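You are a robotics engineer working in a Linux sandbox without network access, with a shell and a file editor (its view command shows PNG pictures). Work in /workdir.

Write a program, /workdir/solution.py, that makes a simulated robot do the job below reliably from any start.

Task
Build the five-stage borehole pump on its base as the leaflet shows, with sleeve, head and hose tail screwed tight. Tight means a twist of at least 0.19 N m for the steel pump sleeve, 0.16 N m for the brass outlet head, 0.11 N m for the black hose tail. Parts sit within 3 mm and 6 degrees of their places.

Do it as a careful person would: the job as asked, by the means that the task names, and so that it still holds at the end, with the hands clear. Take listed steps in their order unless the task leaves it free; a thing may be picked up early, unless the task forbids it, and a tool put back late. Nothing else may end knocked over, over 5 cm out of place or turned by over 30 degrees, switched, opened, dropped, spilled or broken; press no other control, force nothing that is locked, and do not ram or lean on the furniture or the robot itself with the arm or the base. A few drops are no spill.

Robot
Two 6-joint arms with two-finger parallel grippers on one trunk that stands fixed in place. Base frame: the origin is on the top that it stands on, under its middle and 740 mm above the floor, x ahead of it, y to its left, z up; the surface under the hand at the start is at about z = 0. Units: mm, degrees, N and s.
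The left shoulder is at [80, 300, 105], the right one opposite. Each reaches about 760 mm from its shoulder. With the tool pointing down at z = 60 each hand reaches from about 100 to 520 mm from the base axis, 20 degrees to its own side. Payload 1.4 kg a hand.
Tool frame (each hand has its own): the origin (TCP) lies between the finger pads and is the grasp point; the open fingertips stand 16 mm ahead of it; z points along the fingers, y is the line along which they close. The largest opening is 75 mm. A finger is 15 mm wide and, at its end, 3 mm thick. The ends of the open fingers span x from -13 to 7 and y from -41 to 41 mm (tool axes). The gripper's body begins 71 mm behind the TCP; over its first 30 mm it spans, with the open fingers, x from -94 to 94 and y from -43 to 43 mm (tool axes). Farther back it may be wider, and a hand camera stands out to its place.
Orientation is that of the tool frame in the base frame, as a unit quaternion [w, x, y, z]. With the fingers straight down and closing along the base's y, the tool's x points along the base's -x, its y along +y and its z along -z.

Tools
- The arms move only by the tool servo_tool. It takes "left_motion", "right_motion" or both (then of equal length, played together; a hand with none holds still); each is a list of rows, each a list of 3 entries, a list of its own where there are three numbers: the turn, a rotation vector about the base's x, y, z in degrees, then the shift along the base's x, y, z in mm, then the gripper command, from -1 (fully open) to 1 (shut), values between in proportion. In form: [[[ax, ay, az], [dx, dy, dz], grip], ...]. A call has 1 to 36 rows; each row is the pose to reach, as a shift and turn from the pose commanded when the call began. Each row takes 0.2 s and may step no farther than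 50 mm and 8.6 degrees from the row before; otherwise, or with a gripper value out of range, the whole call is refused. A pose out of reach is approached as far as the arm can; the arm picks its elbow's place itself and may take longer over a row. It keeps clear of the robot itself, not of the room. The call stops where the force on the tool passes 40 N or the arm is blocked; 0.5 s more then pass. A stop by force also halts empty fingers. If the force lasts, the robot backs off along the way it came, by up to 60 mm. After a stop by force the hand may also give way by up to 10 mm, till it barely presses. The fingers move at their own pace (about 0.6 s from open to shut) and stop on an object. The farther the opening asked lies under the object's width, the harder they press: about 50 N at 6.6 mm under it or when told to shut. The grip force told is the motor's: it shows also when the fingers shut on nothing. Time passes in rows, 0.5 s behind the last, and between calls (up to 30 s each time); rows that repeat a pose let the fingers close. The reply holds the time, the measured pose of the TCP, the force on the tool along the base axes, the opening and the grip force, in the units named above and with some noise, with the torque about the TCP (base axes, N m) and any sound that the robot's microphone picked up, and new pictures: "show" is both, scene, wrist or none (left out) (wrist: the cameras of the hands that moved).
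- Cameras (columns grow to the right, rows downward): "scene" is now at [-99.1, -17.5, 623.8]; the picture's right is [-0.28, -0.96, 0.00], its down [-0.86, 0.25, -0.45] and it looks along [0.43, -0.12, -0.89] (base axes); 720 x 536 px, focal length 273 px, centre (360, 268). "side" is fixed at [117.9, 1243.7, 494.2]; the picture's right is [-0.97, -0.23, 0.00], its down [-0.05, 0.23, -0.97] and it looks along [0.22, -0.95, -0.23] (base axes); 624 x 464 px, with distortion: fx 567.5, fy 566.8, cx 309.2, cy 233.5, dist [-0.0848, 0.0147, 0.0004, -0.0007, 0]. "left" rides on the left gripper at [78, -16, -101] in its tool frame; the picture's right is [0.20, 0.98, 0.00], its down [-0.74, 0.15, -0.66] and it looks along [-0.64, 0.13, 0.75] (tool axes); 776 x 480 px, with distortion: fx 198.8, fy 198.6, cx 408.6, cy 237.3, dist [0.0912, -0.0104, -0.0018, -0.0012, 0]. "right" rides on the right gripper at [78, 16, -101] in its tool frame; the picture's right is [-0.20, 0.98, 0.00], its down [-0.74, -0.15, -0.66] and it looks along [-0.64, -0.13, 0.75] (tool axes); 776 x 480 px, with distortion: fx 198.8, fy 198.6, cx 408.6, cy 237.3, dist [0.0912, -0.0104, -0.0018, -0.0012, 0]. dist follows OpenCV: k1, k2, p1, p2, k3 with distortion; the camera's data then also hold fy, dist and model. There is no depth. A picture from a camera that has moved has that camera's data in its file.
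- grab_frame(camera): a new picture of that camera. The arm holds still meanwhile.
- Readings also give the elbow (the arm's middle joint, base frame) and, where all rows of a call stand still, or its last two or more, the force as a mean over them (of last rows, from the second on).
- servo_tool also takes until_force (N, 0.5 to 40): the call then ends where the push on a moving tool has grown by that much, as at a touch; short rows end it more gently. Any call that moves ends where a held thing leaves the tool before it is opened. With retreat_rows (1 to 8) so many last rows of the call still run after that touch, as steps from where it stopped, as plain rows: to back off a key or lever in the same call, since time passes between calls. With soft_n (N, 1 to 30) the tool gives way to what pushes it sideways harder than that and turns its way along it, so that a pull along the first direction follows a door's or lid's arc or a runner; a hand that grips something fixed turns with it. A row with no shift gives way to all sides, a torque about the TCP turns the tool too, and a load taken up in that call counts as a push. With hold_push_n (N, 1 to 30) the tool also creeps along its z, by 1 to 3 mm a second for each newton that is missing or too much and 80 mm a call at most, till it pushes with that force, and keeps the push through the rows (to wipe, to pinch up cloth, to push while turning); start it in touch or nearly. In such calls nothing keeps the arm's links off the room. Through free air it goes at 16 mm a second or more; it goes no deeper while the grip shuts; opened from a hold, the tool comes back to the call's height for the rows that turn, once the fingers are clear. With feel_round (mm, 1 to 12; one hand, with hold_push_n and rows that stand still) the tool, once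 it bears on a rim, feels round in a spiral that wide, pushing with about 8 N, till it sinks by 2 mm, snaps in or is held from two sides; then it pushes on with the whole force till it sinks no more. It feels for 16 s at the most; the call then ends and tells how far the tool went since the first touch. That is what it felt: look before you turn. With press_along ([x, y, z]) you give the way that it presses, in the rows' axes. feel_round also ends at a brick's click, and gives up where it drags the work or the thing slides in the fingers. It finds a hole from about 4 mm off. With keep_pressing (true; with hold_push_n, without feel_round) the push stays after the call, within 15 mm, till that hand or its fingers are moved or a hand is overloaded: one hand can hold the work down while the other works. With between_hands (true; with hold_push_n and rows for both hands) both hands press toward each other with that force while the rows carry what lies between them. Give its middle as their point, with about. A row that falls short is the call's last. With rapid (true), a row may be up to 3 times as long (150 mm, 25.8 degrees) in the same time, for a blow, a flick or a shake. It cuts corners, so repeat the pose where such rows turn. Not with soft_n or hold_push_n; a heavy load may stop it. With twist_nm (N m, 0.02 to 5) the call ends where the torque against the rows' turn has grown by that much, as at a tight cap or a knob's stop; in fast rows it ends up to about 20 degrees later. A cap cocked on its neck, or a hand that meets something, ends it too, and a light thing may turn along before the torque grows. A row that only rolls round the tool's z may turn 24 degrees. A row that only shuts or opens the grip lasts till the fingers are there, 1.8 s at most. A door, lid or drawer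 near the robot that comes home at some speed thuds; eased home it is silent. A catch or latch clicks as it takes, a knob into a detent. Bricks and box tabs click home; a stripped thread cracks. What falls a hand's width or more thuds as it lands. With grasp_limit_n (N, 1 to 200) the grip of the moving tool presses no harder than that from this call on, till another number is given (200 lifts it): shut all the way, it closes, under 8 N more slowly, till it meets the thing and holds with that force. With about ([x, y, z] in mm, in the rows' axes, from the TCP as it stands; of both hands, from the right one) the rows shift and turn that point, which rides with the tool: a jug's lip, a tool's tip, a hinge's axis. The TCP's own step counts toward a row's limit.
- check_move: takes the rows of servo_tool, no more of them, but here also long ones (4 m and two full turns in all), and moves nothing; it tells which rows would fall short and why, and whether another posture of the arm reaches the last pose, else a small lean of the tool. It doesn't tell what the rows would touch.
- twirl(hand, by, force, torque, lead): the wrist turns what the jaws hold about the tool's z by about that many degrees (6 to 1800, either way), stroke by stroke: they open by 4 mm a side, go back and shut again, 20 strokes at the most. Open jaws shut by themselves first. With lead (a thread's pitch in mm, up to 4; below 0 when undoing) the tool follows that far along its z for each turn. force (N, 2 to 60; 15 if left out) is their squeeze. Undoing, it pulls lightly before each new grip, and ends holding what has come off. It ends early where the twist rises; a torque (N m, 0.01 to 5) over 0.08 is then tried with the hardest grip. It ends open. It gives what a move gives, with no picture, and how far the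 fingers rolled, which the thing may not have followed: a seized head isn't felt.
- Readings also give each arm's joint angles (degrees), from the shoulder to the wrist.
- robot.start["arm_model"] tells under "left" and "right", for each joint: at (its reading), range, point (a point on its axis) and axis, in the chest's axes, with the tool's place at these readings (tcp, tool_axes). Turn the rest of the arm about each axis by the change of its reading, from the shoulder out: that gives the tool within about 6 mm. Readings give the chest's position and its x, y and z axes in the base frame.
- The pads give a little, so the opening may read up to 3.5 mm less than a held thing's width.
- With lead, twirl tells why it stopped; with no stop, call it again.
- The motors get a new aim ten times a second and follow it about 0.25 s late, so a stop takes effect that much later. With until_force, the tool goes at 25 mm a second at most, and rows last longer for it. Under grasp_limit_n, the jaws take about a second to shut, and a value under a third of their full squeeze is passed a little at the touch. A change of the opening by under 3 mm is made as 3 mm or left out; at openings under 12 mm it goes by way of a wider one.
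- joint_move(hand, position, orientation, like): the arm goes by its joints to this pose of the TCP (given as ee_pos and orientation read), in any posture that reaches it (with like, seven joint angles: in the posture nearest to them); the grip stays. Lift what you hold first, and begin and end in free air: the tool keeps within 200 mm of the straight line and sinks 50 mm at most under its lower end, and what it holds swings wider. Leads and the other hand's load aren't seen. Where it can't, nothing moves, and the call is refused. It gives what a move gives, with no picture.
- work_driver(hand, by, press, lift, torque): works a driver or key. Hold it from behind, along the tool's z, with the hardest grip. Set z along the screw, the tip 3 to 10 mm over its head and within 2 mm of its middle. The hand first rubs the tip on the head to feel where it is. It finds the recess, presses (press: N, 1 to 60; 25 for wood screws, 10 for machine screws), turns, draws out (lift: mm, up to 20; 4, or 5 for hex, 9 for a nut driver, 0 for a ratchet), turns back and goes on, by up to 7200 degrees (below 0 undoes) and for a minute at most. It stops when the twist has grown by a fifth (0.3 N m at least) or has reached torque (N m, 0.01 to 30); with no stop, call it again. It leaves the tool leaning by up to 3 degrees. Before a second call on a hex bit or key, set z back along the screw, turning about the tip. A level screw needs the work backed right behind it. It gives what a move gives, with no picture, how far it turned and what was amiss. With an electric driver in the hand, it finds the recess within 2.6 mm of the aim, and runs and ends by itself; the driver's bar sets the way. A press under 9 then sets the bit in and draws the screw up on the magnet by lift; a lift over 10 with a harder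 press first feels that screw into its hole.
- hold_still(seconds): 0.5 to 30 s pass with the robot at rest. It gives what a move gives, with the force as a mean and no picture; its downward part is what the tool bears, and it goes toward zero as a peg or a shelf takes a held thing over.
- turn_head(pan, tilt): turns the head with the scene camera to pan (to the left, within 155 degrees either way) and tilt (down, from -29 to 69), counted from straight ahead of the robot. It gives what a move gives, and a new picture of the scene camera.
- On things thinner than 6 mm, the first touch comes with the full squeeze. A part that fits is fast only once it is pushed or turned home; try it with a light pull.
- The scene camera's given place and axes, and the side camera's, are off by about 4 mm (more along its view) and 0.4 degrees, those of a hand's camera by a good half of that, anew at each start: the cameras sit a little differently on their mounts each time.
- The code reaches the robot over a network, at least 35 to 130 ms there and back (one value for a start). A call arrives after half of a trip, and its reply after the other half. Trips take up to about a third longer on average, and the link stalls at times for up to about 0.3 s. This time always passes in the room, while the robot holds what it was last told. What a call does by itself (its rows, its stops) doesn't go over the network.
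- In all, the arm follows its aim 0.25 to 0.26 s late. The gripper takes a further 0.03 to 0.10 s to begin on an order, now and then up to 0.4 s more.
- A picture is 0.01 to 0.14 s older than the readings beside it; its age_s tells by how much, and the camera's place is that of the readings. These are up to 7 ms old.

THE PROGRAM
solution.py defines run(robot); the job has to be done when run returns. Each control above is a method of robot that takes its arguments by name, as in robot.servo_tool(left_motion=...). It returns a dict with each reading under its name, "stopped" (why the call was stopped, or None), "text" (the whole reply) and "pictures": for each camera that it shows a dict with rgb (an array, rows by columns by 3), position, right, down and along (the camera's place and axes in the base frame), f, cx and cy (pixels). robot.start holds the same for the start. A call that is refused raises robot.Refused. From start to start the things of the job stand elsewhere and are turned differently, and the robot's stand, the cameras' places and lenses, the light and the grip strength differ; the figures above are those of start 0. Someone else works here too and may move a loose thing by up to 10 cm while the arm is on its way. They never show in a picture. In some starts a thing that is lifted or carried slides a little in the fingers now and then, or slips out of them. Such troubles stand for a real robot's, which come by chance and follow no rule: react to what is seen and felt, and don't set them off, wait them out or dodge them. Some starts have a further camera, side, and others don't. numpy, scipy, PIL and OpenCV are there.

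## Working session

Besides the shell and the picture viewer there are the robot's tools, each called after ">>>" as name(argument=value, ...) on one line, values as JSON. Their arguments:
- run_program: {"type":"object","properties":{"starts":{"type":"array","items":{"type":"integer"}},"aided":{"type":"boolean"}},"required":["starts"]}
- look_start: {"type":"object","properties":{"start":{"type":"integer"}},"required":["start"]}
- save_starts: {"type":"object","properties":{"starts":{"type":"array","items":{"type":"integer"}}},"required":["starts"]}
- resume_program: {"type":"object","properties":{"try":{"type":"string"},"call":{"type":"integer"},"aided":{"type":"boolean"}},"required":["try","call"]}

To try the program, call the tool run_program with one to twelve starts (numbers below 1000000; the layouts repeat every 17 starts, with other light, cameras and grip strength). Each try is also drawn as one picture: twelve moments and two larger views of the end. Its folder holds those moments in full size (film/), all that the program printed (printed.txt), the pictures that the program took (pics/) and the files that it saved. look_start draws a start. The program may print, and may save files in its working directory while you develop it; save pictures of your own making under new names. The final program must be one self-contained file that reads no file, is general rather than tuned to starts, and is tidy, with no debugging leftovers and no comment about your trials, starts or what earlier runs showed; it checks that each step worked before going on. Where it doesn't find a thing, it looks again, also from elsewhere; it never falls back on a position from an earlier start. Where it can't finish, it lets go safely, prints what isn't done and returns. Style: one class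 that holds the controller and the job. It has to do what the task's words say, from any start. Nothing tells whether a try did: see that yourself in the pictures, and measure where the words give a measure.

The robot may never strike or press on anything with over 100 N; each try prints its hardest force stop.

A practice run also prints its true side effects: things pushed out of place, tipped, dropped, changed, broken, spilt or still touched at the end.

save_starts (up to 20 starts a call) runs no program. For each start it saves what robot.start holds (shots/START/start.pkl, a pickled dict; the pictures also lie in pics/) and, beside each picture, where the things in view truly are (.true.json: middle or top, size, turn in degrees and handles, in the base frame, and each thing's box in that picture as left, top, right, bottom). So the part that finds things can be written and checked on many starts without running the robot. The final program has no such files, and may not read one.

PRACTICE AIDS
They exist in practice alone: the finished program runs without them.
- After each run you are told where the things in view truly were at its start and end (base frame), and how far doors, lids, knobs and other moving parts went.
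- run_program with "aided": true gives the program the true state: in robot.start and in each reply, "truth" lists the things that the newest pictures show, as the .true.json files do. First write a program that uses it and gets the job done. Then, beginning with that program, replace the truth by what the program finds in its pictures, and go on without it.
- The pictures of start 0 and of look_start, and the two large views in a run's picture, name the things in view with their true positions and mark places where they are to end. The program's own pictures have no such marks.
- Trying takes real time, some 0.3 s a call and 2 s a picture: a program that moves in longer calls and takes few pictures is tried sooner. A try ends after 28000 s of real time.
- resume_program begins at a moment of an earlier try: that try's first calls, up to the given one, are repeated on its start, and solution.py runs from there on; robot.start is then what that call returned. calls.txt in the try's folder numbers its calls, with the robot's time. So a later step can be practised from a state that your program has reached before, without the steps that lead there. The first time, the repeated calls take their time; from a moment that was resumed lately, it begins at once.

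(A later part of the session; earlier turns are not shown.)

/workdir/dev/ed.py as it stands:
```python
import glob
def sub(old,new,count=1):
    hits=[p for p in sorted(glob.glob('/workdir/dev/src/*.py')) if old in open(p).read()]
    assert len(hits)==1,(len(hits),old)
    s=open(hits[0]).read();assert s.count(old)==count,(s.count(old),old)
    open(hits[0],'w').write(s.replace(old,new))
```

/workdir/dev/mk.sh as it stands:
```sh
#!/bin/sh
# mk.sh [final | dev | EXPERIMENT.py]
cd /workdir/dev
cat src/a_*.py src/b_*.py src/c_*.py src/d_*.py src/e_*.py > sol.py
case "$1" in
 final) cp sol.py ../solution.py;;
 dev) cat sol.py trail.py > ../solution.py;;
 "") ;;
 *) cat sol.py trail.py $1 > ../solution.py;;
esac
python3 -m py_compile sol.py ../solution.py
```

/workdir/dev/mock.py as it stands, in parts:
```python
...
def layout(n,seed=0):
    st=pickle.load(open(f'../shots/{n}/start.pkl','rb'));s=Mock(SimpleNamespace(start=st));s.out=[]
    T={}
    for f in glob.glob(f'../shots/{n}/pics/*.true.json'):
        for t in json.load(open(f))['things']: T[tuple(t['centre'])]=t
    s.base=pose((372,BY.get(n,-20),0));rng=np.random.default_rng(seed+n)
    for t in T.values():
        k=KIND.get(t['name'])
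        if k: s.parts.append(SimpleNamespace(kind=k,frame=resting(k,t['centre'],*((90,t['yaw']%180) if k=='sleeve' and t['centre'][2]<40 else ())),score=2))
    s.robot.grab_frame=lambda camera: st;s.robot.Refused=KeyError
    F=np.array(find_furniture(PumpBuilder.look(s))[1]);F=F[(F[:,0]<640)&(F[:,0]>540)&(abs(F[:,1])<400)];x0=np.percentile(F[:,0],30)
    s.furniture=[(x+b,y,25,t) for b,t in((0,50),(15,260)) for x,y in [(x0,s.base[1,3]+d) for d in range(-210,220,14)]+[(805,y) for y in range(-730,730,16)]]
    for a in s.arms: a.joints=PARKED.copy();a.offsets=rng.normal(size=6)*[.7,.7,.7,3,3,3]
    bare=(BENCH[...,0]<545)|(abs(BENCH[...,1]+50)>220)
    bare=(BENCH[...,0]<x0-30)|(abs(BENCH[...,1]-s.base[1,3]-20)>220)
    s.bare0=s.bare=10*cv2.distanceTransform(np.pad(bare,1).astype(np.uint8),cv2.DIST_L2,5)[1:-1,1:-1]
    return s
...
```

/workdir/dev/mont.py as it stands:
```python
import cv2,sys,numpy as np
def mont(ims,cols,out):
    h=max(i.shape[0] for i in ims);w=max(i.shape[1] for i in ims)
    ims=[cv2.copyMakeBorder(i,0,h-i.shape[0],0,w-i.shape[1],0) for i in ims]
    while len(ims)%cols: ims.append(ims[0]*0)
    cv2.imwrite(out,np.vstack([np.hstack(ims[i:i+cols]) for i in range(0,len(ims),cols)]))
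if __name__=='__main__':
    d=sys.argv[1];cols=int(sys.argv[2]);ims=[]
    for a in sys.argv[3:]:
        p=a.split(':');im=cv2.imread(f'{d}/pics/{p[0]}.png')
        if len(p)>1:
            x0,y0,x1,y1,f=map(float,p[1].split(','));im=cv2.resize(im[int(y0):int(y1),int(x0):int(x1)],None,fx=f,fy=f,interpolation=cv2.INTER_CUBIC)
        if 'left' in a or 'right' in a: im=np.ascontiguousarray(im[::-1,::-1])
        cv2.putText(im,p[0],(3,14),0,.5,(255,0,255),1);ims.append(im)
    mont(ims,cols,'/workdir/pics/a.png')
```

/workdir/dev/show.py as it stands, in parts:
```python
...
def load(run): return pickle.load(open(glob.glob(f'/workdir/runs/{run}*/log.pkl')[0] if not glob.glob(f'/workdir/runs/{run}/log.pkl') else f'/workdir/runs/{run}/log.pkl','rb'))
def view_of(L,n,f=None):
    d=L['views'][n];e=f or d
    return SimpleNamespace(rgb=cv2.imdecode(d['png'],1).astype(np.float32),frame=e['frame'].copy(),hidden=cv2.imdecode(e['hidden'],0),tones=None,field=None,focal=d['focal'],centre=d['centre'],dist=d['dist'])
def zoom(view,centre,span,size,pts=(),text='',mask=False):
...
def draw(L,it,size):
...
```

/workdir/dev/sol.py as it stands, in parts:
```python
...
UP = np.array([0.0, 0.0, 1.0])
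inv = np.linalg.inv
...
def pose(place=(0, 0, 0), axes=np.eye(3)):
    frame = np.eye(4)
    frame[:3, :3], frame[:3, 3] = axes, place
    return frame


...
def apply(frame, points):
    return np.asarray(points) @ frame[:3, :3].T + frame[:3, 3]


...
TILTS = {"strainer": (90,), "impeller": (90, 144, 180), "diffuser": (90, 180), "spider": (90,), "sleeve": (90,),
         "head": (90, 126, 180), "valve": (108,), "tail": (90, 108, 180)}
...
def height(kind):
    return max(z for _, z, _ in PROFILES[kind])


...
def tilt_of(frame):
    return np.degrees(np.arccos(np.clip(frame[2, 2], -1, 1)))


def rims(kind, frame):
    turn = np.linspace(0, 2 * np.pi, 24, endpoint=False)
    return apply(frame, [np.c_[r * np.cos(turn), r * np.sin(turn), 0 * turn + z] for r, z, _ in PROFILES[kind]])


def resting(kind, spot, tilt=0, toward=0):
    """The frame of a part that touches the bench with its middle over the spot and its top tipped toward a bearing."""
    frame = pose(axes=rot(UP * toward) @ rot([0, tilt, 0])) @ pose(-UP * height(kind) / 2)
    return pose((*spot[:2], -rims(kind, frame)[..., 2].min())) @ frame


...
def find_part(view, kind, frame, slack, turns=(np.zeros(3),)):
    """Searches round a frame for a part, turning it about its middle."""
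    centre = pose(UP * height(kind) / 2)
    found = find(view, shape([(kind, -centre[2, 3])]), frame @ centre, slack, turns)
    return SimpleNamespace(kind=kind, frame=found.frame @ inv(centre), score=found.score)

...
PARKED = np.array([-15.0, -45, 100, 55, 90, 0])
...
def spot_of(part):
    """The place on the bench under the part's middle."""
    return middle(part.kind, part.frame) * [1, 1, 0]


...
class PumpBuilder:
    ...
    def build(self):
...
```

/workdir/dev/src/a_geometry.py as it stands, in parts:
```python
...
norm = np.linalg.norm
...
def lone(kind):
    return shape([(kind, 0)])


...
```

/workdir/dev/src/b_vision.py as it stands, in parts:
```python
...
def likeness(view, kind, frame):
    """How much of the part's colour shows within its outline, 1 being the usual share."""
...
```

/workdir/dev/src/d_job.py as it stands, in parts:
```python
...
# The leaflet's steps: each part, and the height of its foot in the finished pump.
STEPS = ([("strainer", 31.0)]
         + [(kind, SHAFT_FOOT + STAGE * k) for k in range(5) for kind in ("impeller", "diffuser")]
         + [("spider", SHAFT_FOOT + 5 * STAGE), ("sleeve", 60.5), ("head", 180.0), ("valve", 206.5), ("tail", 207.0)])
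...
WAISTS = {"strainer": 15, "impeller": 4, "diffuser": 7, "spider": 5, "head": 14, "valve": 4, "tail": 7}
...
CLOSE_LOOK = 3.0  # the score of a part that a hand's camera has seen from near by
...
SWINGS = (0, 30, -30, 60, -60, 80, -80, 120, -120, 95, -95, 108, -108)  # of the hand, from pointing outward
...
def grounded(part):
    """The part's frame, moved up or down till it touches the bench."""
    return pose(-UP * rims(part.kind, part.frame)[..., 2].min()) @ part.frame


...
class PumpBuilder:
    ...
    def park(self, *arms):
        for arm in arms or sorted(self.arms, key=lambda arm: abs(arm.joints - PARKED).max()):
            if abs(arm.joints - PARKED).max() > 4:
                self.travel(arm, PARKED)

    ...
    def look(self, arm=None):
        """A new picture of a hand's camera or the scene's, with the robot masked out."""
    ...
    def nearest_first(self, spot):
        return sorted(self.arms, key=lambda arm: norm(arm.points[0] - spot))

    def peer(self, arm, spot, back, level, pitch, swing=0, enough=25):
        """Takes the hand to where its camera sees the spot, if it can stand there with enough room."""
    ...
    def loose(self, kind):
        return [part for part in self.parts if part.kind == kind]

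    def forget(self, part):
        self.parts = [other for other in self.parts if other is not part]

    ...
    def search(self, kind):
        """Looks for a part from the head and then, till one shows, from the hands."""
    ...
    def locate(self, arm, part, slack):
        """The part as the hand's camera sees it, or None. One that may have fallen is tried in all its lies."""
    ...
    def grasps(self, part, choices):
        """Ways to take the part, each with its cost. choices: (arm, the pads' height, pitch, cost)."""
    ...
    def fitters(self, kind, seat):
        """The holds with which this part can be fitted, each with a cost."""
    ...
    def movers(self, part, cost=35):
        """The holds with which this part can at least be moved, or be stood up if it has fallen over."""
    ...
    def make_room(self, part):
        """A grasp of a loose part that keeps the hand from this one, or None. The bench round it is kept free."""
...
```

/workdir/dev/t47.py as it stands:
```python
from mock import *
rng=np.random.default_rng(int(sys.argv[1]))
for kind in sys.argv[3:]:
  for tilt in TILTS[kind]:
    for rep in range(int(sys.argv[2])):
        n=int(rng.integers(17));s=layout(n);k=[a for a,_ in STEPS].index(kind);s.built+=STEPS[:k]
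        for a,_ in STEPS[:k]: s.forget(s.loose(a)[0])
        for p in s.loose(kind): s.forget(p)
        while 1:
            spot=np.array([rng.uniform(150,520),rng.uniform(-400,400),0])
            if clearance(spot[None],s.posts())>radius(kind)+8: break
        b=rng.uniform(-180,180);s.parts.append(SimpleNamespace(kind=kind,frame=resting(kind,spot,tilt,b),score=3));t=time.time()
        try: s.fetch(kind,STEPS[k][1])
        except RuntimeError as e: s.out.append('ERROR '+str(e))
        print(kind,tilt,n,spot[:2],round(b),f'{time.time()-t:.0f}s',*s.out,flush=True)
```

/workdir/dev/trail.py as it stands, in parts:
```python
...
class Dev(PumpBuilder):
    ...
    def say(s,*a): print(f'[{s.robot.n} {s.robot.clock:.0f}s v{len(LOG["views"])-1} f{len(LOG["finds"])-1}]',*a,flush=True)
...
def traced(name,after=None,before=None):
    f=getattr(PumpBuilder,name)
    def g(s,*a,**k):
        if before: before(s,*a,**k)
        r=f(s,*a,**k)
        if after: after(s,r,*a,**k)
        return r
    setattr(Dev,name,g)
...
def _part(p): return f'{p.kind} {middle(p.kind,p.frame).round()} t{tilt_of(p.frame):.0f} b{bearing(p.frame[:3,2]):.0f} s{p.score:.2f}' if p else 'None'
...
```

```bash
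cd /workdir/dev; export OMP_NUM_THREADS=1; python3 - <<'E'
import pickle,glob,numpy as np,sys
from sol import *
for n in range(204,216):
    f=sorted(glob.glob(f'../runs/037_start{n}/state_*'),key=lambda f:int(f.split('_')[-2]))[1]
    st,_=pickle.load(open(f,'rb'));F=np.array(st['furniture']);F=F[(F[:,3]<70)&(F[:,0]<700)]
    b=st['base'][:2,3]
    print(n%17,b.round(),np.percentile(F[:,0],[0,50,100]).round(),(F[:,1].min()-b[1]).round(),(F[:,1].max()-b[1]).round(),[(p.kind[:3],*spot_of(p)[:2].round()) for p in st['parts'] if spot_of(p)[0]>560])
E
```

```text
0 [375. -18.] [566. 566. 581.] -238.0 183.0 [('str', np.float64(629.0), np.float64(363.0))]
1 [371. -24.] [572. 572. 579.] -117.0 292.0 []
2 [380. -22.] [597. 597. 601.] -127.0 292.0 [('str', np.float64(593.0), np.float64(360.0))]
3 [378. -28.] [597. 597. 601.] -191.0 215.0 [('spi', np.float64(628.0), np.float64(316.0))]
4 [ 364. -118.] [562. 562. 571.] -188.0 217.0 [('imp', np.float64(569.0), np.float64(189.0))]
5 [367. -24.] [541. 541. 577.] -197.0 216.0 []
6 [373. -65.] [588. 588. 591.] -210.0 211.0 []
7 [381. -21.] [600. 601. 612.] -197.0 222.0 [('hea', np.float64(692.0), np.float64(-304.0))]
8 [375. -21.] [600. 600. 600.] -236.0 186.0 [('imp', np.float64(584.0), np.float64(319.0))]
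9 [365. -15.] [576. 576. 587.] -202.0 213.0 [('str', np.float64(611.0), np.float64(277.0))]
10 [369.  84.] [584. 584. 589.] -155.0 248.0 [('sle', np.float64(573.0), np.float64(452.0)), ('val', np.float64(622.0), np.float64(-139.0))]
11 [369. -15.] [577. 577. 578.] -257.0 151.0 [('imp', np.float64(588.0), np.float64(298.0))]
```

```bash
cd /workdir/dev; export OMP_NUM_THREADS=1; python3 - <<'E'
s=open('mock.py').read()
s=s.replace("    for a in s.arms: a.joints=PARKED.copy();","""    if n<12: s.furniture=pickle.load(open(sorted(glob.glob(f'../runs/037_start{204+n}/state_*'),key=lambda f:int(f.split('_')[-2]))[1],'rb'))[0]['furniture']
    for a in s.arms: a.joints=PARKED.copy();""")
open('mock.py','w').write(s)
E
cat > t80.py <<'E'
from mock import *
for n,kind in ((7,'head'),(10,'valve'),(10,'sleeve'),(0,'strainer'),(3,'spider')):
  out=[]
  for seed in range(int(sys.argv[1]),int(sys.argv[2])):
    s=layout(n,seed*20);k=[a for a,_ in STEPS].index(kind);s.built+=STEPS[:k]
    for a,_ in STEPS[:k]:
        if s.loose(a): s.forget(s.loose(a)[0])
    if not s.loose(kind): continue
    p=s.loose(kind)[0];p.frame[:2,3]+=np.random.default_rng(seed).normal(size=2)*8
    a,b=s.grasps(p,s.fitters(kind,STEPS[k][1])),s.grasps(p,s.movers(p))
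    out.append(f'{len(a)}/{len(b)}')
  print(n,kind,*out,flush=True)
E
(timeout 500 python3 t80.py 0 8 > /tmp/a.txt 2>&1 &); timeout 500 python3 t80.py 8 16; sleep 5; cat /tmp/a.txt
```

```text
7 head 14/6 3/0 6/2 2/0 2/0 10/4 8/4 11/5
10 valve 16/14 10/8 11/8 7/4 7/4 16/14 9/6 13/12
10 sleeve 13/23 13/22 12/22 12/18 12/17 7/13 10/17 12/22
0 strainer 48/31 46/22 46/26 41/22 41/22 34/19 40/22 48/29
3 spider 47/32 44/29 45/31 42/24 42/24 33/18 37/21 46/32
7 head 3/0 1/0 4/1 10/4 3/1 12/5 0/0 1/0
10 valve 8/5 6/4 7/5 15/12 10/7 16/12 5/3 8/4
10 sleeve 11/18 12/15 10/17 7/12 12/21 12/21 11/15 12/20
0 strainer 40/22 40/21 40/22 33/19 46/22 45/23 37/20 41/22
3 spider 41/25 41/22 41/25 30/19 44/29 45/28 36/22 42/26
```

```bash
cd /workdir/dev; python3 - <<'E'
from ed import sub
sub('''def grounded(part):
    """The part's frame, moved up or down till it touches the bench."""
    return pose(-UP * rims(part.kind, part.frame)[..., 2].min()) @ part.frame


''','')
sub('''        return best if best.score + 0.3 * min(likeness(view, kind, best.frame), 0.8) > 0.6 else None

''','''        return best if best.score + 0.3 * min(likeness(view, kind, best.frame), 0.8) > 0.6 else None

    def note(self, part):
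        """Maps a part that a hand has seen from near by, as lying on the bench or on the base's plate."""
        on_plate = abs(apply(inv(self.base), spot_of(part))[:2]).max() < 60
        frame = pose(UP * (8 * on_plate - rims(part.kind, part.frame)[..., 2].min())) @ part.frame
        self.parts.append(SimpleNamespace(kind=part.kind, frame=frame, score=CLOSE_LOOK))

    def study(self, part):
        """Has a hand look at a part from near by and maps it anew. False if it doesn't show there."""
        spot = spot_of(part)
        for arm in self.nearest_first(spot):
            if any(self.peer(arm, spot, back, 100, 30, swing) for back, swing in product((50, 110), SWINGS[:5])):
                if seen := self.locate(arm, part, 10):
                    self.forget(part)
                    self.note(seen)
                    return True
        return False

''')
sub('''                self.parts.append(SimpleNamespace(kind=part.kind, frame=grounded(seen), score=CLOSE_LOOK))
''','''                self.note(seen)
''')
sub('''            way = way or self.make_room(wanted[0])
''','''            if way is None and wanted[0].score < CLOSE_LOOK and self.study(wanted[0]):
                continue
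            way = way or self.make_room(wanted[0])
''')
sub('''for pitch in (45, 35, 25, 15, 5)]''','''for pitch in (52, 45, 35, 25, 15, 5)]''')
E
cat >> trail.py <<'E'
traced('study',lambda s,r,part: s.say(' STUDY',_part(part),'->',r and _part(s.parts[-1])))
E
./mk.sh dev; sed -n '/^def find_part/,/^def /p' src/b_vision.py; ls ../runs/037_start209/state_* ../runs/037_start206/state_*
```

```text
def find_part(view, kind, frame, slack, turns=(np.zeros(3),)):
    """Searches round a frame for a part, turning it about its middle."""
    centre = pose(UP * height(kind) / 2)
    found = find(view, shape([(kind, -centre[2, 3])]), frame @ centre, slack, turns)
    return SimpleNamespace(kind=kind, frame=found.frame @ inv(centre), score=found.score)

../runs/037_start206/state_0_0.00.pkl
../runs/037_start206/state_105_246.90.pkl
../runs/037_start206/state_133_323.70.pkl
../runs/037_start206/state_168_405.70.pkl
../runs/037_start206/state_203_490.10.pkl
../runs/037_start206/state_221_543.20.pkl
../runs/037_start206/state_256_615.60.pkl
../runs/037_start206/state_290_699.50.pkl
../runs/037_start206/state_320_776.70.pkl
../runs/037_start206/state_32_85.10.pkl
../runs/037_start206/state_349_850.30.pkl
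../runs/037_start206/state_387_943.90.pkl
../runs/037_start206/state_404_990.90.pkl
../runs/037_start206/state_408_998.20.pkl
../runs/037_start206/state_488_1251.20.pkl
../runs/037_start206/state_519_1331.10.pkl
../runs/037_start206/state_537_1379.30.pkl
../runs/037_start206/state_576_1481.40.pkl
../runs/037_start206/state_66_145.90.pkl
../runs/037_start206/state_681_1713.30.pkl
../runs/037_start206/state_713_1759.70.pkl
../runs/037_start206/state_825_1986.40.pkl
../runs/037_start206/state_860_2039.00.pkl
../runs/037_start206/state_888_2082.40.pkl
../runs/037_start209/state_0_0.00.pkl
../runs/037_start209/state_1008_2602.80.pkl
../runs/037_start209/state_1028_2642.40.pkl
../runs/037_start209/state_104_229.60.pkl
../runs/037_start209/state_1065_2694.90.pkl
../runs/037_start209/state_145_316.40.pkl
../runs/037_start209/state_181_398.10.pkl
../runs/037_start209/state_200_453.90.pkl
../runs/037_start209/state_204_461.10.pkl
../runs/037_start209/state_237_548.10.pkl
../runs/037_start209/state_271_624.50.pkl
../runs/037_start209/state_303_701.60.pkl
../runs/037_start209/state_321_753.50.pkl
../runs/037_start209/state_325_760.80.pkl
../runs/037_start209/state_32_83.60.pkl
../runs/037_start209/state_357_843.00.pkl
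../runs/037_start209/state_393_931.50.pkl
../runs/037_start209/state_432_1120.30.pkl
../runs/037_start209/state_436_1127.10.pkl
../runs/037_start209/state_485_1362.20.pkl
../runs/037_start209/state_489_1369.10.pkl
../runs/037_start209/state_535_1570.80.pkl
../runs/037_start209/state_539_1577.50.pkl
../runs/037_start209/state_614_1804.40.pkl
../runs/037_start209/state_643_1874.00.pkl
../runs/037_start209/state_66_138.60.pkl
../runs/037_start209/state_673_1939.30.pkl
../runs/037_start209/state_730_2080.80.pkl
../runs/037_start209/state_841_2301.90.pkl
../runs/037_start209/state_872_2344.20.pkl
../runs/037_start209/state_983_2563.40.pkl
```

```bash
cd /workdir/dev; python3 - <<'E'
import re,textwrap
src=open('old/src_7/d_job.py').read();m=textwrap.dedent(re.search(r'    def route\(.*?\n\n',src,re.S).group(0))
open('x23.py','w').write('\n'+m+'''
def experiment(d):
    no=int(os.getcwd().split('start')[-1].split('_')[0]);goal={206:13,209:10}[no]
    class Done(Exception): pass
    adv=Dev.advance;new=PumpBuilder.route
    def advance(s):
        if len(s.built)-2>=goal: raise Done
        try: adv(s)
        finally: Dev.route=new
    if no==206: Dev.route=route
    Dev.advance=advance
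    try: d.build()
    except Done: d.park();d.look();d.say('done',d.robot.truth and [(t['name'],t['centre']) for t in d.robot.truth])
''')
E
./mk.sh x23.py
```

```text
(no output)
```

>>> resume_program(try="037_start206", call=537, aided=true)

```text
start 206: the program ran to its end; ended at 1820 s after 152 calls; force stops 0; side effects: none; picture: runs/038_start206/film.png
truly, at the start (base frame, mm): strainer ring middle [576.0, 360.0, 15.0], turned 161.0 degrees; orange stage impeller middle [291.0, 51.0, 9.0], turned 86.0 degrees; grey diffuser middle [133.0, -34.0, 10.0], turned 129.0 degrees; orange stage impeller middle [239.0, 161.0, 9.0], turned -136.0 degrees; grey diffuser middle [220.0, 22.0, 10.0], turned 4.0 degrees; orange stage impeller middle [447.0, 434.0, 9.0], turned -129.0 degrees; grey diffuser middle [269.0, -322.0, 10.0], turned -27.0 degrees; orange stage impeller middle [165.0, 228.0, 9.0], turned -177.0 degrees; grey diffuser middle [401.0, -176.0, 10.0], turned -44.0 degrees; orange stage impeller middle [355.0, 341.0, 9.0], turned 2.0 degrees; grey diffuser middle [467.0, -441.0, 10.0], turned -140.0 degrees; white bearing spider middle [438.0, 235.0, 6.0], turned -152.0 degrees; red check valve middle [345.0, -99.0, 13.0], turned 158.0 degrees; steel pump sleeve middle [456.0, 92.0, 30.0], turned 29.0 degrees; brass outlet head middle [498.0, -126.0, 19.0], turned -112.0 degrees; black hose tail middle [492.0, -233.0, 23.0], turned -129.0 degrees
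truly, at the end (base frame, mm): strainer ring middle [370.0, -20.0, 47.0], turned 105.0 degrees; orange stage impeller middle [370.0, -20.0, 100.0], turned 90.0 degrees; orange stage impeller middle [370.0, -20.0, 138.0], turned -152.0 degrees; grey diffuser middle [370.0, -20.0, 100.0], turned -16.0 degrees; orange stage impeller middle [370.0, -20.0, 119.0], turned -150.0 degrees; grey diffuser middle [370.0, -19.0, 157.0], turned 4.0 degrees; orange stage impeller middle [370.0, -20.0, 157.0], turned 90.0 degrees; grey diffuser middle [370.0, -20.0, 81.0], turned -21.0 degrees; orange stage impeller middle [370.0, -20.0, 81.0], turned -30.0 degrees; grey diffuser middle [370.0, -20.0, 119.0], turned -79.0 degrees; white bearing spider middle [370.0, -20.0, 173.0], turned -88.0 degrees; red check valve middle [345.0, -99.0, 13.0], turned 158.0 degrees; steel pump sleeve middle [370.0, -20.0, 130.0], turned -40.0 degrees; brass outlet head middle [498.0, -126.0, 19.0], turned -112.0 degrees; black hose tail middle [492.0, -233.0, 23.0], turned -129.0 degrees; clear starter cover middle [410.0, 630.0, 40.0], turned -90.0 degrees
```

>>> resume_program(try="037_start209", call=393, aided=true)

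```text
start 209: the program ran to its end; ended at 1176 s after 72 calls; force stops 0; side effects: none; picture: runs/039_start209/film.png
truly, at the start (base frame, mm): strainer ring middle [392.0, 376.0, 15.0], turned 9.0 degrees; orange stage impeller middle [211.0, 98.0, 9.0], turned -139.0 degrees; grey diffuser middle [253.0, -229.0, 10.0], turned -60.0 degrees; orange stage impeller middle [65.0, 126.0, 9.0], turned -40.0 degrees; grey diffuser middle [393.0, -108.0, 10.0], turned -83.0 degrees; orange stage impeller middle [249.0, -130.0, 9.0], turned -7.0 degrees; grey diffuser middle [279.0, -1.0, 10.0], turned -52.0 degrees; orange stage impeller middle [277.0, 180.0, 9.0], turned -39.0 degrees; grey diffuser middle [358.0, -235.0, 10.0], turned -156.0 degrees; orange stage impeller middle [360.0, 187.0, 9.0], turned -165.0 degrees; grey diffuser middle [464.0, -439.0, 10.0], turned 8.0 degrees; white bearing spider middle [379.0, 73.0, 6.0], turned 6.0 degrees; red check valve middle [483.0, -145.0, 13.0], turned -86.0 degrees; steel pump sleeve middle [463.0, 19.0, 30.0], turned 90.0 degrees; brass outlet head middle [453.0, 161.0, 19.0], turned 164.0 degrees; black hose tail middle [168.0, -153.0, 23.0], turned -12.0 degrees
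truly, at the end (base frame, mm): strainer ring middle [371.0, -20.0, 47.0], turned -58.0 degrees; orange stage impeller middle [370.0, -20.0, 100.0], turned -147.0 degrees; grey diffuser middle [370.0, -21.0, 139.0], turned -91.0 degrees; orange stage impeller middle [370.0, -20.0, 138.0], turned -150.0 degrees; grey diffuser middle [370.0, -20.0, 82.0], turned -131.0 degrees; orange stage impeller middle [370.0, -20.0, 119.0], turned 28.0 degrees; grey diffuser middle [279.0, -1.0, 10.0], turned -52.0 degrees; orange stage impeller middle [370.0, -20.0, 157.0], turned -25.0 degrees; grey diffuser middle [370.0, -20.0, 120.0], turned -139.0 degrees; orange stage impeller middle [370.0, -20.0, 81.0], turned 151.0 degrees; grey diffuser middle [370.0, -19.0, 101.0], turned -13.0 degrees; white bearing spider middle [379.0, 73.0, 6.0], turned 6.0 degrees; red check valve middle [483.0, -145.0, 13.0], turned -86.0 degrees; steel pump sleeve middle [463.0, 19.0, 30.0], turned 90.0 degrees; brass outlet head middle [453.0, 161.0, 19.0], turned 164.0 degrees; black hose tail middle [168.0, -153.0, 23.0], turned -12.0 degrees
```

```bash
cd /workdir/dev; cut -c1-170 ../runs/038_start206/out.txt | head -40; echo; cut -c1-170 ../runs/039_start209/out.txt | head -30
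```

```text
resumed /workdir/runs/037_start206/state_537_1379.30.pkl 1379.3
[537 1379s v-1 f-1] ===== 12 sleeve  
[538 1379s v0 f-1]  pick l h100 c114 sleeve [529.  39.  30.] t90 b20 s1.24
[540 1389s v1 f4]   LOCATE sleeve [530.  37.  29.] t89 b20 s0.58 TRUE [520.0, 41.0, 30.0] y-69.0 t90
   HEARD 548 thud
[553 1415s v5 f11] TROUBLE something has fallen
[556 1427s v5 f11]   draw_off True l [ -6.2  -2.2 189.5] tilt [0.9 0.2] F [-0.3 -0.  -3.4] o 59.5
[563 1472s v6 f12]  SET DOWN sleeve [400. 170.  30.] t90 b-129 s2.00
[564 1479s v6 f12] ===== 11 spider DOUBT 
[568 1486s v8 f20]   INSPECT [ 11.6 -13.8  18.5   0.5  12.3] 0.7 
[570 1499s v8 f20]  pick r h48 c41 spider [393. -36. 190.] t12 b-2 s0.70
[572 1506s v9 f21]   LOCATE spider [413. -39. 185.] t12 b-0 s0.38 TRUE [73.0, 32.0, 6.0] y157.0 t180
[574 1508s v10 f22]   LOCATE None TRUE [73.0, 32.0, 6.0] y157.0 t180
[574 1508s v10 f22] PICK FAILED 74.5 
[574 1508s v10 f22] TROUBLE it sits badly and can't be taken off
[578 1518s v10 f22] ===== 11 spider DOUBT 
[582 1525s v12 f30]   INSPECT [ 0.9 -6.2 -0.4 -7.6  8.7] 0.67 
[584 1540s v12 f30]  pick r h40 c59 spider [382. -28. 171.] t12 b41 s0.67
[586 1547s v13 f31]   LOCATE None TRUE [73.0, 32.0, 6.0] y157.0 t180
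[586 1547s v13 f31] PICK FAILED 74.5 
[586 1547s v13 f31] TROUBLE it sits badly and can't be taken off
[590 1557s v13 f31] ===== 11 spider DOUBT 
[594 1564s v15 f39]   INSPECT None None 
[594 1564s v15 f39] ===== 11 spider  
[597 1579s v16 f39]  pick l h48 c44 spider [81. 32.  6.] t0 b0 s1.80
[599 1592s v17 f43]   LOCATE spider [81. 29.  8.] t0 b-71 s0.67 TRUE [73.0, 32.0, 6.0] y157.0 t180
[602 1597s v18 f44] GLIDE FAILED pick
[609 1612s v18 f44] GLIDE FAILED pick
[609 1612s v18 f44] PICK FAILED 75.1 
[611 1618s v19 f44]  pick l h48 c45 spider [81. 32.  6.] t0 b0 s1.80
[613 1633s v20 f48]   LOCATE spider [80. 29.  9.] t0 b-100 s0.68 TRUE [73.0, 32.0, 6.0] y157.0 t180
[618 1642s v20 f48] GLIDE FAILED pick
[620 1646s v20 f48] PICK FAILED 75.1 stuck
[623 1654s v21 f48]  pick l h48 c47 spider [79. 36.  6.] t0 b0 s1.77
[625 1667s v22 f52]   LOCATE spider [78. 33.  9.] t0 b-99 s0.69 None
[646 1712s v31 f67]   enter True calls 7 rim 177.3 l [ -0.9  -0.2 167.8] tilt [-0.3  0.2] F [1.4 0.6 1.3] o 52.4
[650 1716s v33 f71]   inspect [-0.6  0.6  1.2 -0.3  0. ] 3.0 TRUE spid [370.0, -20.0] [167.0, 179.0] y-89.0 t180
[650 1716s v33 f71] ===== 12 sleeve  
[653 1728s v34 f71]  pick l h70 c35 sleeve [406. 173.  30.] t90 b50 s1.65
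[655 1738s v35 f76]   LOCATE sleeve [398. 169.  28.] t90 b51 s0.58 TRUE [393.0, 172.0, 30.0] y142.0 t90

resumed /workdir/runs/037_start209/state_393_931.50.pkl 934.4
[393 934s v-1 f-1] ===== 9 impeller  
[398 955s v1 f3]   LOCATE impeller [340.  32.   7.] t179 b-69 s0.85 TRUE [347.0, 37.0, 17.0] y-50.0 t0
[398 955s v1 f3]  STUDY impeller [341.  31.   9.] t0 b0 s0.70 -> impeller [340.  32.  18.] t179 b-69 s3.00
[400 960s v2 f3]  pick l h-130 c187 impeller [340.  32.  18.] t179 b-69 s3.00
[402 978s v3 f7]   LOCATE impeller [339.  34.  17.] t2 b114 s0.77 TRUE [347.0, 37.0, 17.0] y-50.0 t0
[402 978s v3 f7] PICK FAILED 74.9 
[404 984s v4 f7]  pick l h40 c54 impeller [339.  34.  18.] t2 b114 s3.00
[406 994s v5 f11]   LOCATE impeller [340.  33.  17.] t1 b109 s0.80 TRUE [347.0, 37.0, 17.0] y-50.0 t0
[414 1008s v5 f11] PICK FAILED 74.8 
[418 1020s v7 f11]  HAND SURVEY left 6
[421 1032s v8 f11]  HAND SURVEY right 6
[424 1046s v9 f11]  HAND SURVEY left 6
[427 1059s v10 f11]  HAND SURVEY right 7
[430 1080s v11 f15]   LOCATE impeller [340.  32.   7.] t179 b-80 s0.86 TRUE [347.0, 37.0, 17.0] y-50.0 t0
[430 1080s v11 f15]  STUDY impeller [340.  32.   9.] t0 b0 s1.10 -> impeller [340.  32.  18.] t179 b-80 s3.00
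[432 1086s v12 f15]  pick l h-130 c189 impeller [340.  32.  18.] t179 b-80 s3.00
[434 1103s v13 f19]   LOCATE impeller [339.  33.  17.] t2 b105 s0.77 TRUE [347.0, 37.0, 17.0] y-50.0 t0
[434 1103s v13 f19] PICK FAILED 74.8 
[436 1109s v14 f19]  pick l h40 c55 impeller [339.  33.  18.] t2 b105 s3.00
[438 1122s v15 f23]   LOCATE impeller [340.  33.  17.] t1 b102 s0.81 TRUE [347.0, 37.0, 17.0] y-50.0 t0
[454 1155s v21 f33]   enter True calls 4 rim 177.3 l [ -1.   -0.8 164.1] tilt [ 0.2 -0.1] F [ 1.8 -1.6  0.3] o 16.0
[462 1166s v23 f37]   inspect [-0.6 -0.1  0.5 -0.1 -1. ] 3.0 TRUE impe [370.0, -20.0] [148.0, 167.0] y-25.0 t0
[465 1176s v24 f37] done [('strainer ring', [371.0, -20.0, 47.0]), ('orange stage impeller', [370.0, -20.0, 100.0]), ('grey diffuser', [370.0, -21.0, 139.0]), ('orange st
sim 1176 real 337 cpu 115
```

```bash
cd /workdir/dev; cat > t81.py <<'E'
from show import *
ims=[]
for run,items in (('038_start206',['f43','f52']),('037_start205',['f311']),('037_start211',['f518']),('037_start207',['f346'])):
    L=load(run)
    for it in items:
        f=L['finds'][int(it[1:])];fs=[g for g in L['finds'] if g['view']==f['view']];f=max(fs,key=lambda g:g['res'].score)
        v=view_of(L,f['view'],f);ims.append(zoom(v,f['res'].frame[:3,3],75,330,(),run[4:]+' '+it))
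L=load('037_start206');ims.append(draw(L,'v189:75:173',330));ims.append(draw(L,'v190:75:173',330))
L=load('038_start206');ims.append(draw(L,'v32:75:173',330));ims.append(draw(L,'v33:75:173',330))
mont(ims,5,'/workdir/pics/a.png')
E
python3 t81.py; grep -n '"spider"' src/a_geometry.py src/b_vision.py
```

```text
src/a_geometry.py:85:    "spider": ((22.3, 0, -1), (27, 0, 1), (27, 10.7, 0), (26, 11.9, 0), (22, 11.9, 1)),
src/a_geometry.py:102:    "spider": ((0.2, -0.2, -0.2), (1, -0.07, -0.06), 0.45),
src/a_geometry.py:113:TILTS = {"strainer": (90,), "impeller": (90, 144, 180), "diffuser": (90, 180), "spider": (90,), "sleeve": (90,),
```

View /workdir/pics/a.png

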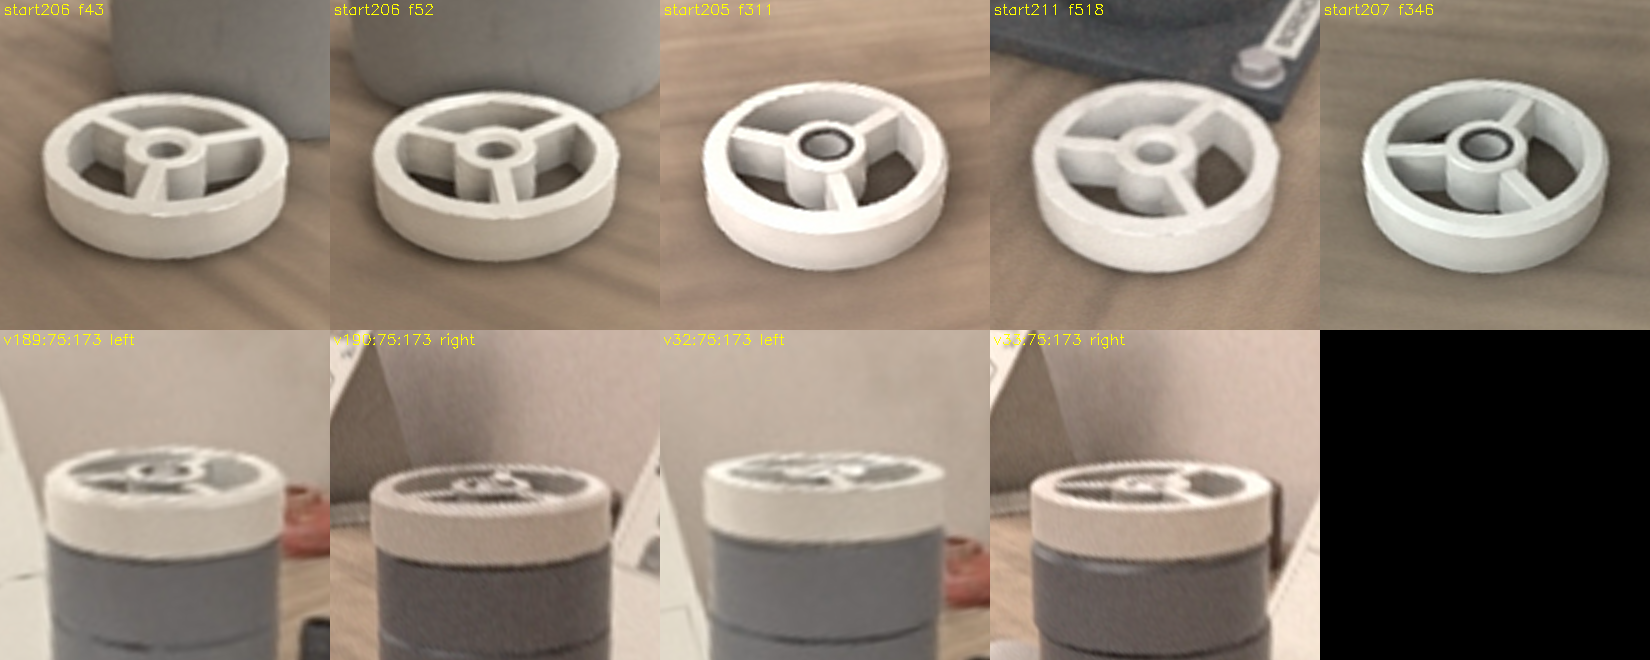

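```bash
cd /workdir/dev; sed -n 70,160p src/a_geometry.py; awk -F'[[ ]' '$2>=44 && $2<=90' ../runs/037_start210/out.txt | cut -c1-150; cat > t81.py <<'E'
from show import *
ims=[]
def strainers(run):
    L=load(run);m=lone('strainer')
    for v in sorted({f['view'] for f in L['finds']}):
        fs=[g for g in L['finds'] if g['view']==v and L['views'][v]['cam']!='scene' and len(L['views'][v]['built'])==2 and abs(g['prior'][2,3]-15)<4 and norm(g['prior'][:2,3])>150]
        if fs:
            f=max(fs,key=lambda g:g['res'].score);ims.append(zoom(view_of(L,v,f),f['res'].frame[:3,3],85,330,(),f"{run[4:]} v{v} {f['res'].score:.2f}"))
for r in (210,204,211,212): strainers(f'037_start{r}')
mont(ims[:10],5,'/workdir/pics/a.png')
E
python3 t81.py
```

```text
# ---------------------------------------------------------------- the parts

# Sections of the turned parts: radius, height, and whether that corner shows as an edge
# (1: always, 0: where it forms the silhouette, -1: never).
PROFILES = {
    "base": ((0, 7.6, 0), (40, 7.6, 0), (40, 21.5, 0), (32, 21.6, 1), (32, 30.9, 1), (26, 30.9, 0),
             (26, 57.7, 0), (26.6, 57.7, 1), (26.6, 68.5, 0), (26.5, 70.4, 1), (0, 70.4, 0)),
    "shaft": ((0, 0, 0), (5.6, 0, 0), (5.6, 92.6, 0), (3.95, 94.6, 0), (3.95, 106.9, 1), (0, 106.9, 0)),
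    "strainer": ((28.4, 0, 0), (30, 0, 1), (30, 30, 1), (28.2, 30, 1)),
    "impeller": ((5.8, 0, 0), (20, 0.8, 0), (21, 0.8, 1), (21, 8.6, 1), (10.7, 8.6, 1), (10.7, 4, 0), (8.5, 4, 0),
                 (8.5, 17.7, 1), (6.1, 18.8, 0), (5.4, 18.8, 0)),
    "diffuser": ((24.7, 0, 0), (27, 0, 1), (27, 17.5, 1), (25.4, 19, 0), (23.4, 19, 0), (23.4, 17, 0),
                 (11.5, 17, 0), (11.5, 19, 0), (9, 19, 1), (9, 12.7, 0), (24.5, 12.7, 0)),
    "spider": ((22.3, 0, -1), (27, 0, 1), (27, 10.7, 0), (26, 11.9, 0), (22, 11.9, 1)),
    "sleeve": ((28, 0, 1), (30, 0, 1), (30, 127, 1), (28, 127, 1)),
    "head": ((8, 0, 0), (25.9, 0, 0), (27.2, 1.3, 0), (27.2, 9.4, 0), (30, 9.4, 1), (30, 18.9, 1), (21.1, 27, 1),
             (16.7, 27, 0), (16.7, 37, 0), (15.7, 38, 0), (14.3, 38, 1), (14.3, 27, 0), (8, 27, 0)),
    "valve": ((0, 0, 0), (12, 0, 0), (12.9, 3.7, 1), (12.8, 5.7, 0), (5.9, 5.7, 0), (5.9, 24.6, 0), (4.6, 26, 0),
              (0, 26, 0)),
    "tail": ((17, 0, 0), (21.1, 0, 1), (21.1, 11.8, 0), (19.9, 11.8, 0), (19.9, 14.6, 0), (10.5, 18.3, 0),
             (10.5, 22, 0), (12.1, 22, 0), (10.9, 30, 0), (12, 30, -1), (10.9, 38, 0), (12, 38, -1), (10.1, 46, 0),
             (7.8, 46, 0), (7.8, 14, 0), (17, 11, 0)),
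}

# Brightness, redness and yellowness against the bench's wood: lowest, highest, share of the outline.
COLOURS = {
    "strainer": ((-1.0, -0.15, -0.18), (0.4, -0.03, -0.05), 0.55),
    "impeller": ((-2, 0.27, 0.3), (1, 0.8, 2.2), 0.8),
    "diffuser": ((-0.8, -0.25, -0.29), (0.25, -0.13, -0.17), 0.75),
    "diffuser, close up": ((-1.3, -0.25, -0.29), (0.25, -0.06, -0.09), 0.75),
    "spider": ((0.2, -0.2, -0.2), (1, -0.07, -0.06), 0.45),
    "sleeve": ((-0.7, -0.19, -0.21), (0.9, -0.04, -0.05), 0.65),
    "head": ((-1.1, -0.1, 0.2), (0.8, 0.22, 1.2), 0.75),
    "valve": ((-1.2, 0.55, -0.12), (0.3, 1.4, 0.25), 0.7),
    "tail": ((-1.8, -0.2, -0.25), (-0.55, -0.04, -0.08), 0.75),
    "wood": ((-0.6, -0.04, -0.04), (0.35, 0.04, 0.04), 1),
}

WEIGHTS = {"strainer": 0.5, "sleeve": 2.0, "head": 4.0}  # N

# The tilts, other than upright, at which a part can come to rest and look different.
TILTS = {"strainer": (90,), "impeller": (90, 144, 180), "diffuser": (90, 180), "spider": (90,), "sleeve": (90,),
         "head": (90, 126, 180), "valve": (108,), "tail": (90, 108, 180)}

SHAFT_FOOT = 70.4
SHAFT_TOP = 177.3
BARE_BASE = (("base", 0), ("shaft", SHAFT_FOOT))


def height(kind):
    return max(z for _, z, _ in PROFILES[kind])


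def radius(kind):
    return max(r for r, _, _ in PROFILES[kind])


def middle(kind, frame):
    return apply(frame, UP * height(kind) / 2)


def tilt_of(frame):
    return np.degrees(np.arccos(np.clip(frame[2, 2], -1, 1)))


def rims(kind, frame):
    turn = np.linspace(0, 2 * np.pi, 24, endpoint=False)
    return apply(frame, [np.c_[r * np.cos(turn), r * np.sin(turn), 0 * turn + z] for r, z, _ in PROFILES[kind]])


def resting(kind, spot, tilt=0, toward=0):
    """The frame of a part that touches the bench with its middle over the spot and its top tipped toward a bearing."""
    frame = pose(axes=rot(UP * toward) @ rot([0, tilt, 0])) @ pose(-UP * height(kind) / 2)
    return pose((*spot[:2], -rims(kind, frame)[..., 2].min())) @ frame


def lies(kind):
    """The tilts and bearings at which a part can lie; the sleeve looks the same from both ends."""
    bearings = range(0, 180, 10) if kind == "sleeve" else range(0, 360, 15)
    return [(0, 0)] + [(tilt, toward) for tilt in TILTS[kind] for toward in (bearings if tilt < 180 else [0])]


@lru_cache(None)
def section(kind):
    """The part's section as a mask of 0.1 mm cells, a little shrunk."""
    corners = np.array(PROFILES[kind])[:, :2]
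    grid = np.zeros((int(height(kind) * 10) + 41, int(radius(kind) * 10) + 21), np.uint8)
    cv2.fillPoly(grid, [np.round(corners * 10 + [0, 20]).astype(np.int32)], 1)
    return cv2.erode(grid, np.ones((5, 5), np.uint8))
[44 111s v19 f18]  DROP strainer [413.  -2. 252.]
[45 112s v19 f18] TROUBLE a part slipped out of the fingers
[49 121s v19 f18] ===== 0 strainer DOUBT 
[51 125s v20 f31]   INSPECT None None 
[51 125s v20 f31] ===== 0 strainer  
[53 138s v21 f31]   LIES [([493.0, 57.0, 15.0], 180)] ['strainer [497.  63.  15.] t0 b0 s1.62']
[53 138s v21 f31]  pick l h44 c32 strainer [497.  63.  15.] t0 b0 s1.62
[55 154s v22 f35]   LOCATE strainer [494.  63.  12.] t0 b161 s0.66 TRUE [493.0, 57.0, 15.0] y94.0 t180
[81 193s v31 f51]   enter True calls 10 rim 70.4 l [-0.3 -0.5 57.3] tilt [0.2 0.2] F [ 0.4 -0.2  0.3] o 58.8
[85 197s v33 f77]   inspect [-0.2  0.5  0.8 -0.7  0.2] 3.0 TRUE stra [370.0, -70.0] [32.0, 62.0] y97.0 t180
[85 197s v33 f77] ===== 1 impeller  
[88 220s v34 f77]  pick l h40 c26 impeller [495.   1.   9.] t0 b0 s1.55
```

View /workdir/pics/a.png

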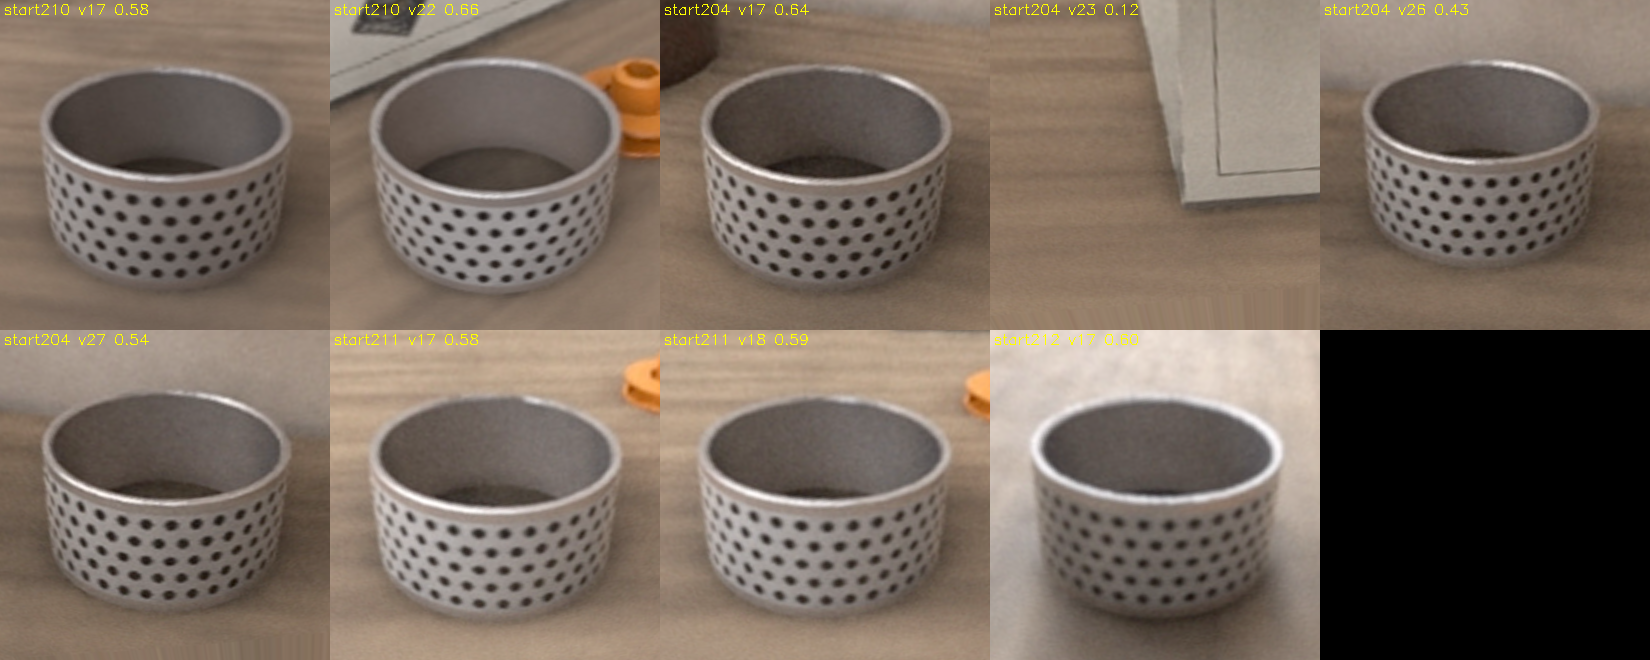

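```bash
cd /workdir/dev; export OMP_NUM_THREADS=1; cat > t82.py <<'E'
from show import *
import sol,glob
sol.TILTS['spider']=(90,180)
for run in ['038_start206']+[r.split('/')[-1] for r in sorted(glob.glob('/workdir/runs/03[67]_start*'))]:
    try: L=load(run)
    except Exception as e: continue
    for v in sorted({f['view'] for f in L['finds']}):
        V=L['views'][v]
        fs=[g for g in L['finds'] if g['view']==v and V['cam']!='scene' and len(V['built'])==13 and abs(g['prior'][2,3]-6)<5 and norm(g['prior'][:2,3])>60 and g['slack'][0]>5]
        if not fs: continue
        f=fs[0];view=view_of(L,v,f);spot=f['prior'][:3,3]
        r=[find_part(view,'spider',resting('spider',spot,t),[10,10,2,3,3,.01]) for t in (0,180)]
        T=[t['tilt'] for t in V['truth'] or [] if 'spider' in t['name']]
        print(run,v,T,np.array([x.score for x in r]),round(r[0].score-r[1].score,2),flush=True)
E
timeout 550 python3 t82.py
```

```text
038_start206 17 [180] [0.67 0.75] -0.08
038_start206 20 [180] [0.68 0.75] -0.07
038_start206 22 [] [0.69 0.78] -0.09
036_start376 149 [] [0.89 0.7 ] 0.19
036_start378 164 [] [0.9  0.72] 0.18
036_start379 161 [] [0.88 0.71] 0.17
036_start381 131 [] [0.89 0.62] 0.27
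036_start382 153 [] [0.88 0.7 ] 0.18
036_start383 145 [] [0.91 0.76] 0.15
036_start384 140 [] [0.87 0.72] 0.15
036_start386 156 [] [0.92 0.73] 0.19
036_start387 146 [] [0.9  0.72] 0.18
036_start388 149 [] [0.84 0.68] 0.16
036_start389 145 [] [0.89 0.67] 0.21
036_start390 148 [] [0.93 0.72] 0.21
037_start204 179 [0] [0.88 0.74] 0.14
037_start205 185 [0] [0.93 0.72] 0.2
037_start205 188 [0] [0.92 0.74] 0.18
037_start206 178 [0] [0.91 0.73] 0.18
037_start207 191 [0] [0.88 0.72] 0.16
037_start207 195 [0] [0.9  0.79] 0.11
037_start208 191 [0] [0.91 0.73] 0.18
037_start209 236 [0] [0.9  0.75] 0.15
037_start210 179 [] [0.91 0.71] 0.2
037_start211 225 [0] [0.7  0.52] 0.19
037_start211 231 [180] [0.69 0.76] -0.07
037_start212 182 [0] [0.85 0.67] 0.18
037_start212 276 [0] [0.87 0.71] 0.16
037_start213 194 [0] [0.91 0.73] 0.17
037_start214 155 [0] [0.88 0.7 ] 0.18
037_start215 143 [0] [0.85 0.69] 0.17
```

```bash
cd /workdir/dev; python3 - <<'E'
from ed import sub
sub('''"spider": (90,), "sleeve": (90,),
         "head": (90, 126, 180),''','''"spider": (90, 180), "sleeve": (90,),
         "head": (90, 126, 180),''')
E
export OMP_NUM_THREADS=1; ./mk.sh dev; awk 'length>120{print FILENAME":"FNR": "length}' src/*.py; timeout 300 python3 t47.py 3 2 spider | cut -c1-200
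```

```text
spider 90 13 [238. 241.] 30 21s spi:l64/74 >[420. 360.]t0(12s) spi:l40/21
spider 90 1 [185. -53.] -8 102s spi:r82/113 >[280. 120.]t0(89s) spi:l40/18
spider 180 4 [295.  13.] -25 1s ERROR it is nowhere to be seen
spider 180 2 [367. 190.] 164 1s ERROR it is nowhere to be seen
```

```bash
cd /workdir/dev; python3 - <<'E'
from ed import sub
sub('''            holds = [(WAISTS[part.kind], side * pitch, pitch) for side in (1, -1) for pitch in range(40, 181, 6)]
''','''            waist = min(WAISTS[part.kind], height(part.kind) - 10.5 * (tilt_of(part.frame) > 160))
            holds = [(waist, side * pitch, pitch) for side in (1, -1) for pitch in range(40, 181, 6)]
''')
sub('''"diffuser": 7, "spider": 5,''','''"diffuser": 7, "spider": 9,''')
E
export OMP_NUM_THREADS=1; ./mk.sh dev; (timeout 400 python3 t47.py 4 2 spider > /tmp/a.txt 2>&1 &) ; timeout 400 python3 t47.py 3 2 spider | cut -c1-200; sleep 15; cut -c1-200 /tmp/a.txt
```

```text
spider 90 13 [238. 241.] 30 65s spi:l64/74 >[420. 360.]t0(55s) spi:l40/21
spider 90 1 [185. -53.] -8 104s spi:r82/115 >[280. 120.]t0(89s) spi:l40/18
spider 180 4 [295.  13.] -25 38s spi:r-136/147 >[ 390. -440.]t90(6s) spi:r70/88 >[250.   0.]t0(8s) spi:r40/18
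spider 180 2 [367. 190.] 164 91s spi:l-136/144 >[400. 430.]t90(32s) spi:l64/95 >[400. 200.]t0(32s) spi:l40/21
spider 90 12 [339. 381.] -151 20s spi:l-64/75 >[400. 170.]t0(12s) spi:l40/21
spider 90 16 [484. -18.] -25 26s spi:r-106/132 >[280.  20.]t0(18s) spi:r40/19
spider 180 2 [509. 343.] -116 87s spi:l-136/148 >[400. 430.]t90(31s) spi:l64/95 >[400. 200.]t0(31s) spi:l40/21
spider 180 13 [375. 164.] 159 43s spi:l-136/145 >[420. 360.]t90(5s) spi:l58/88 >[400. 170.]t0(13s) spi:l40/21
```

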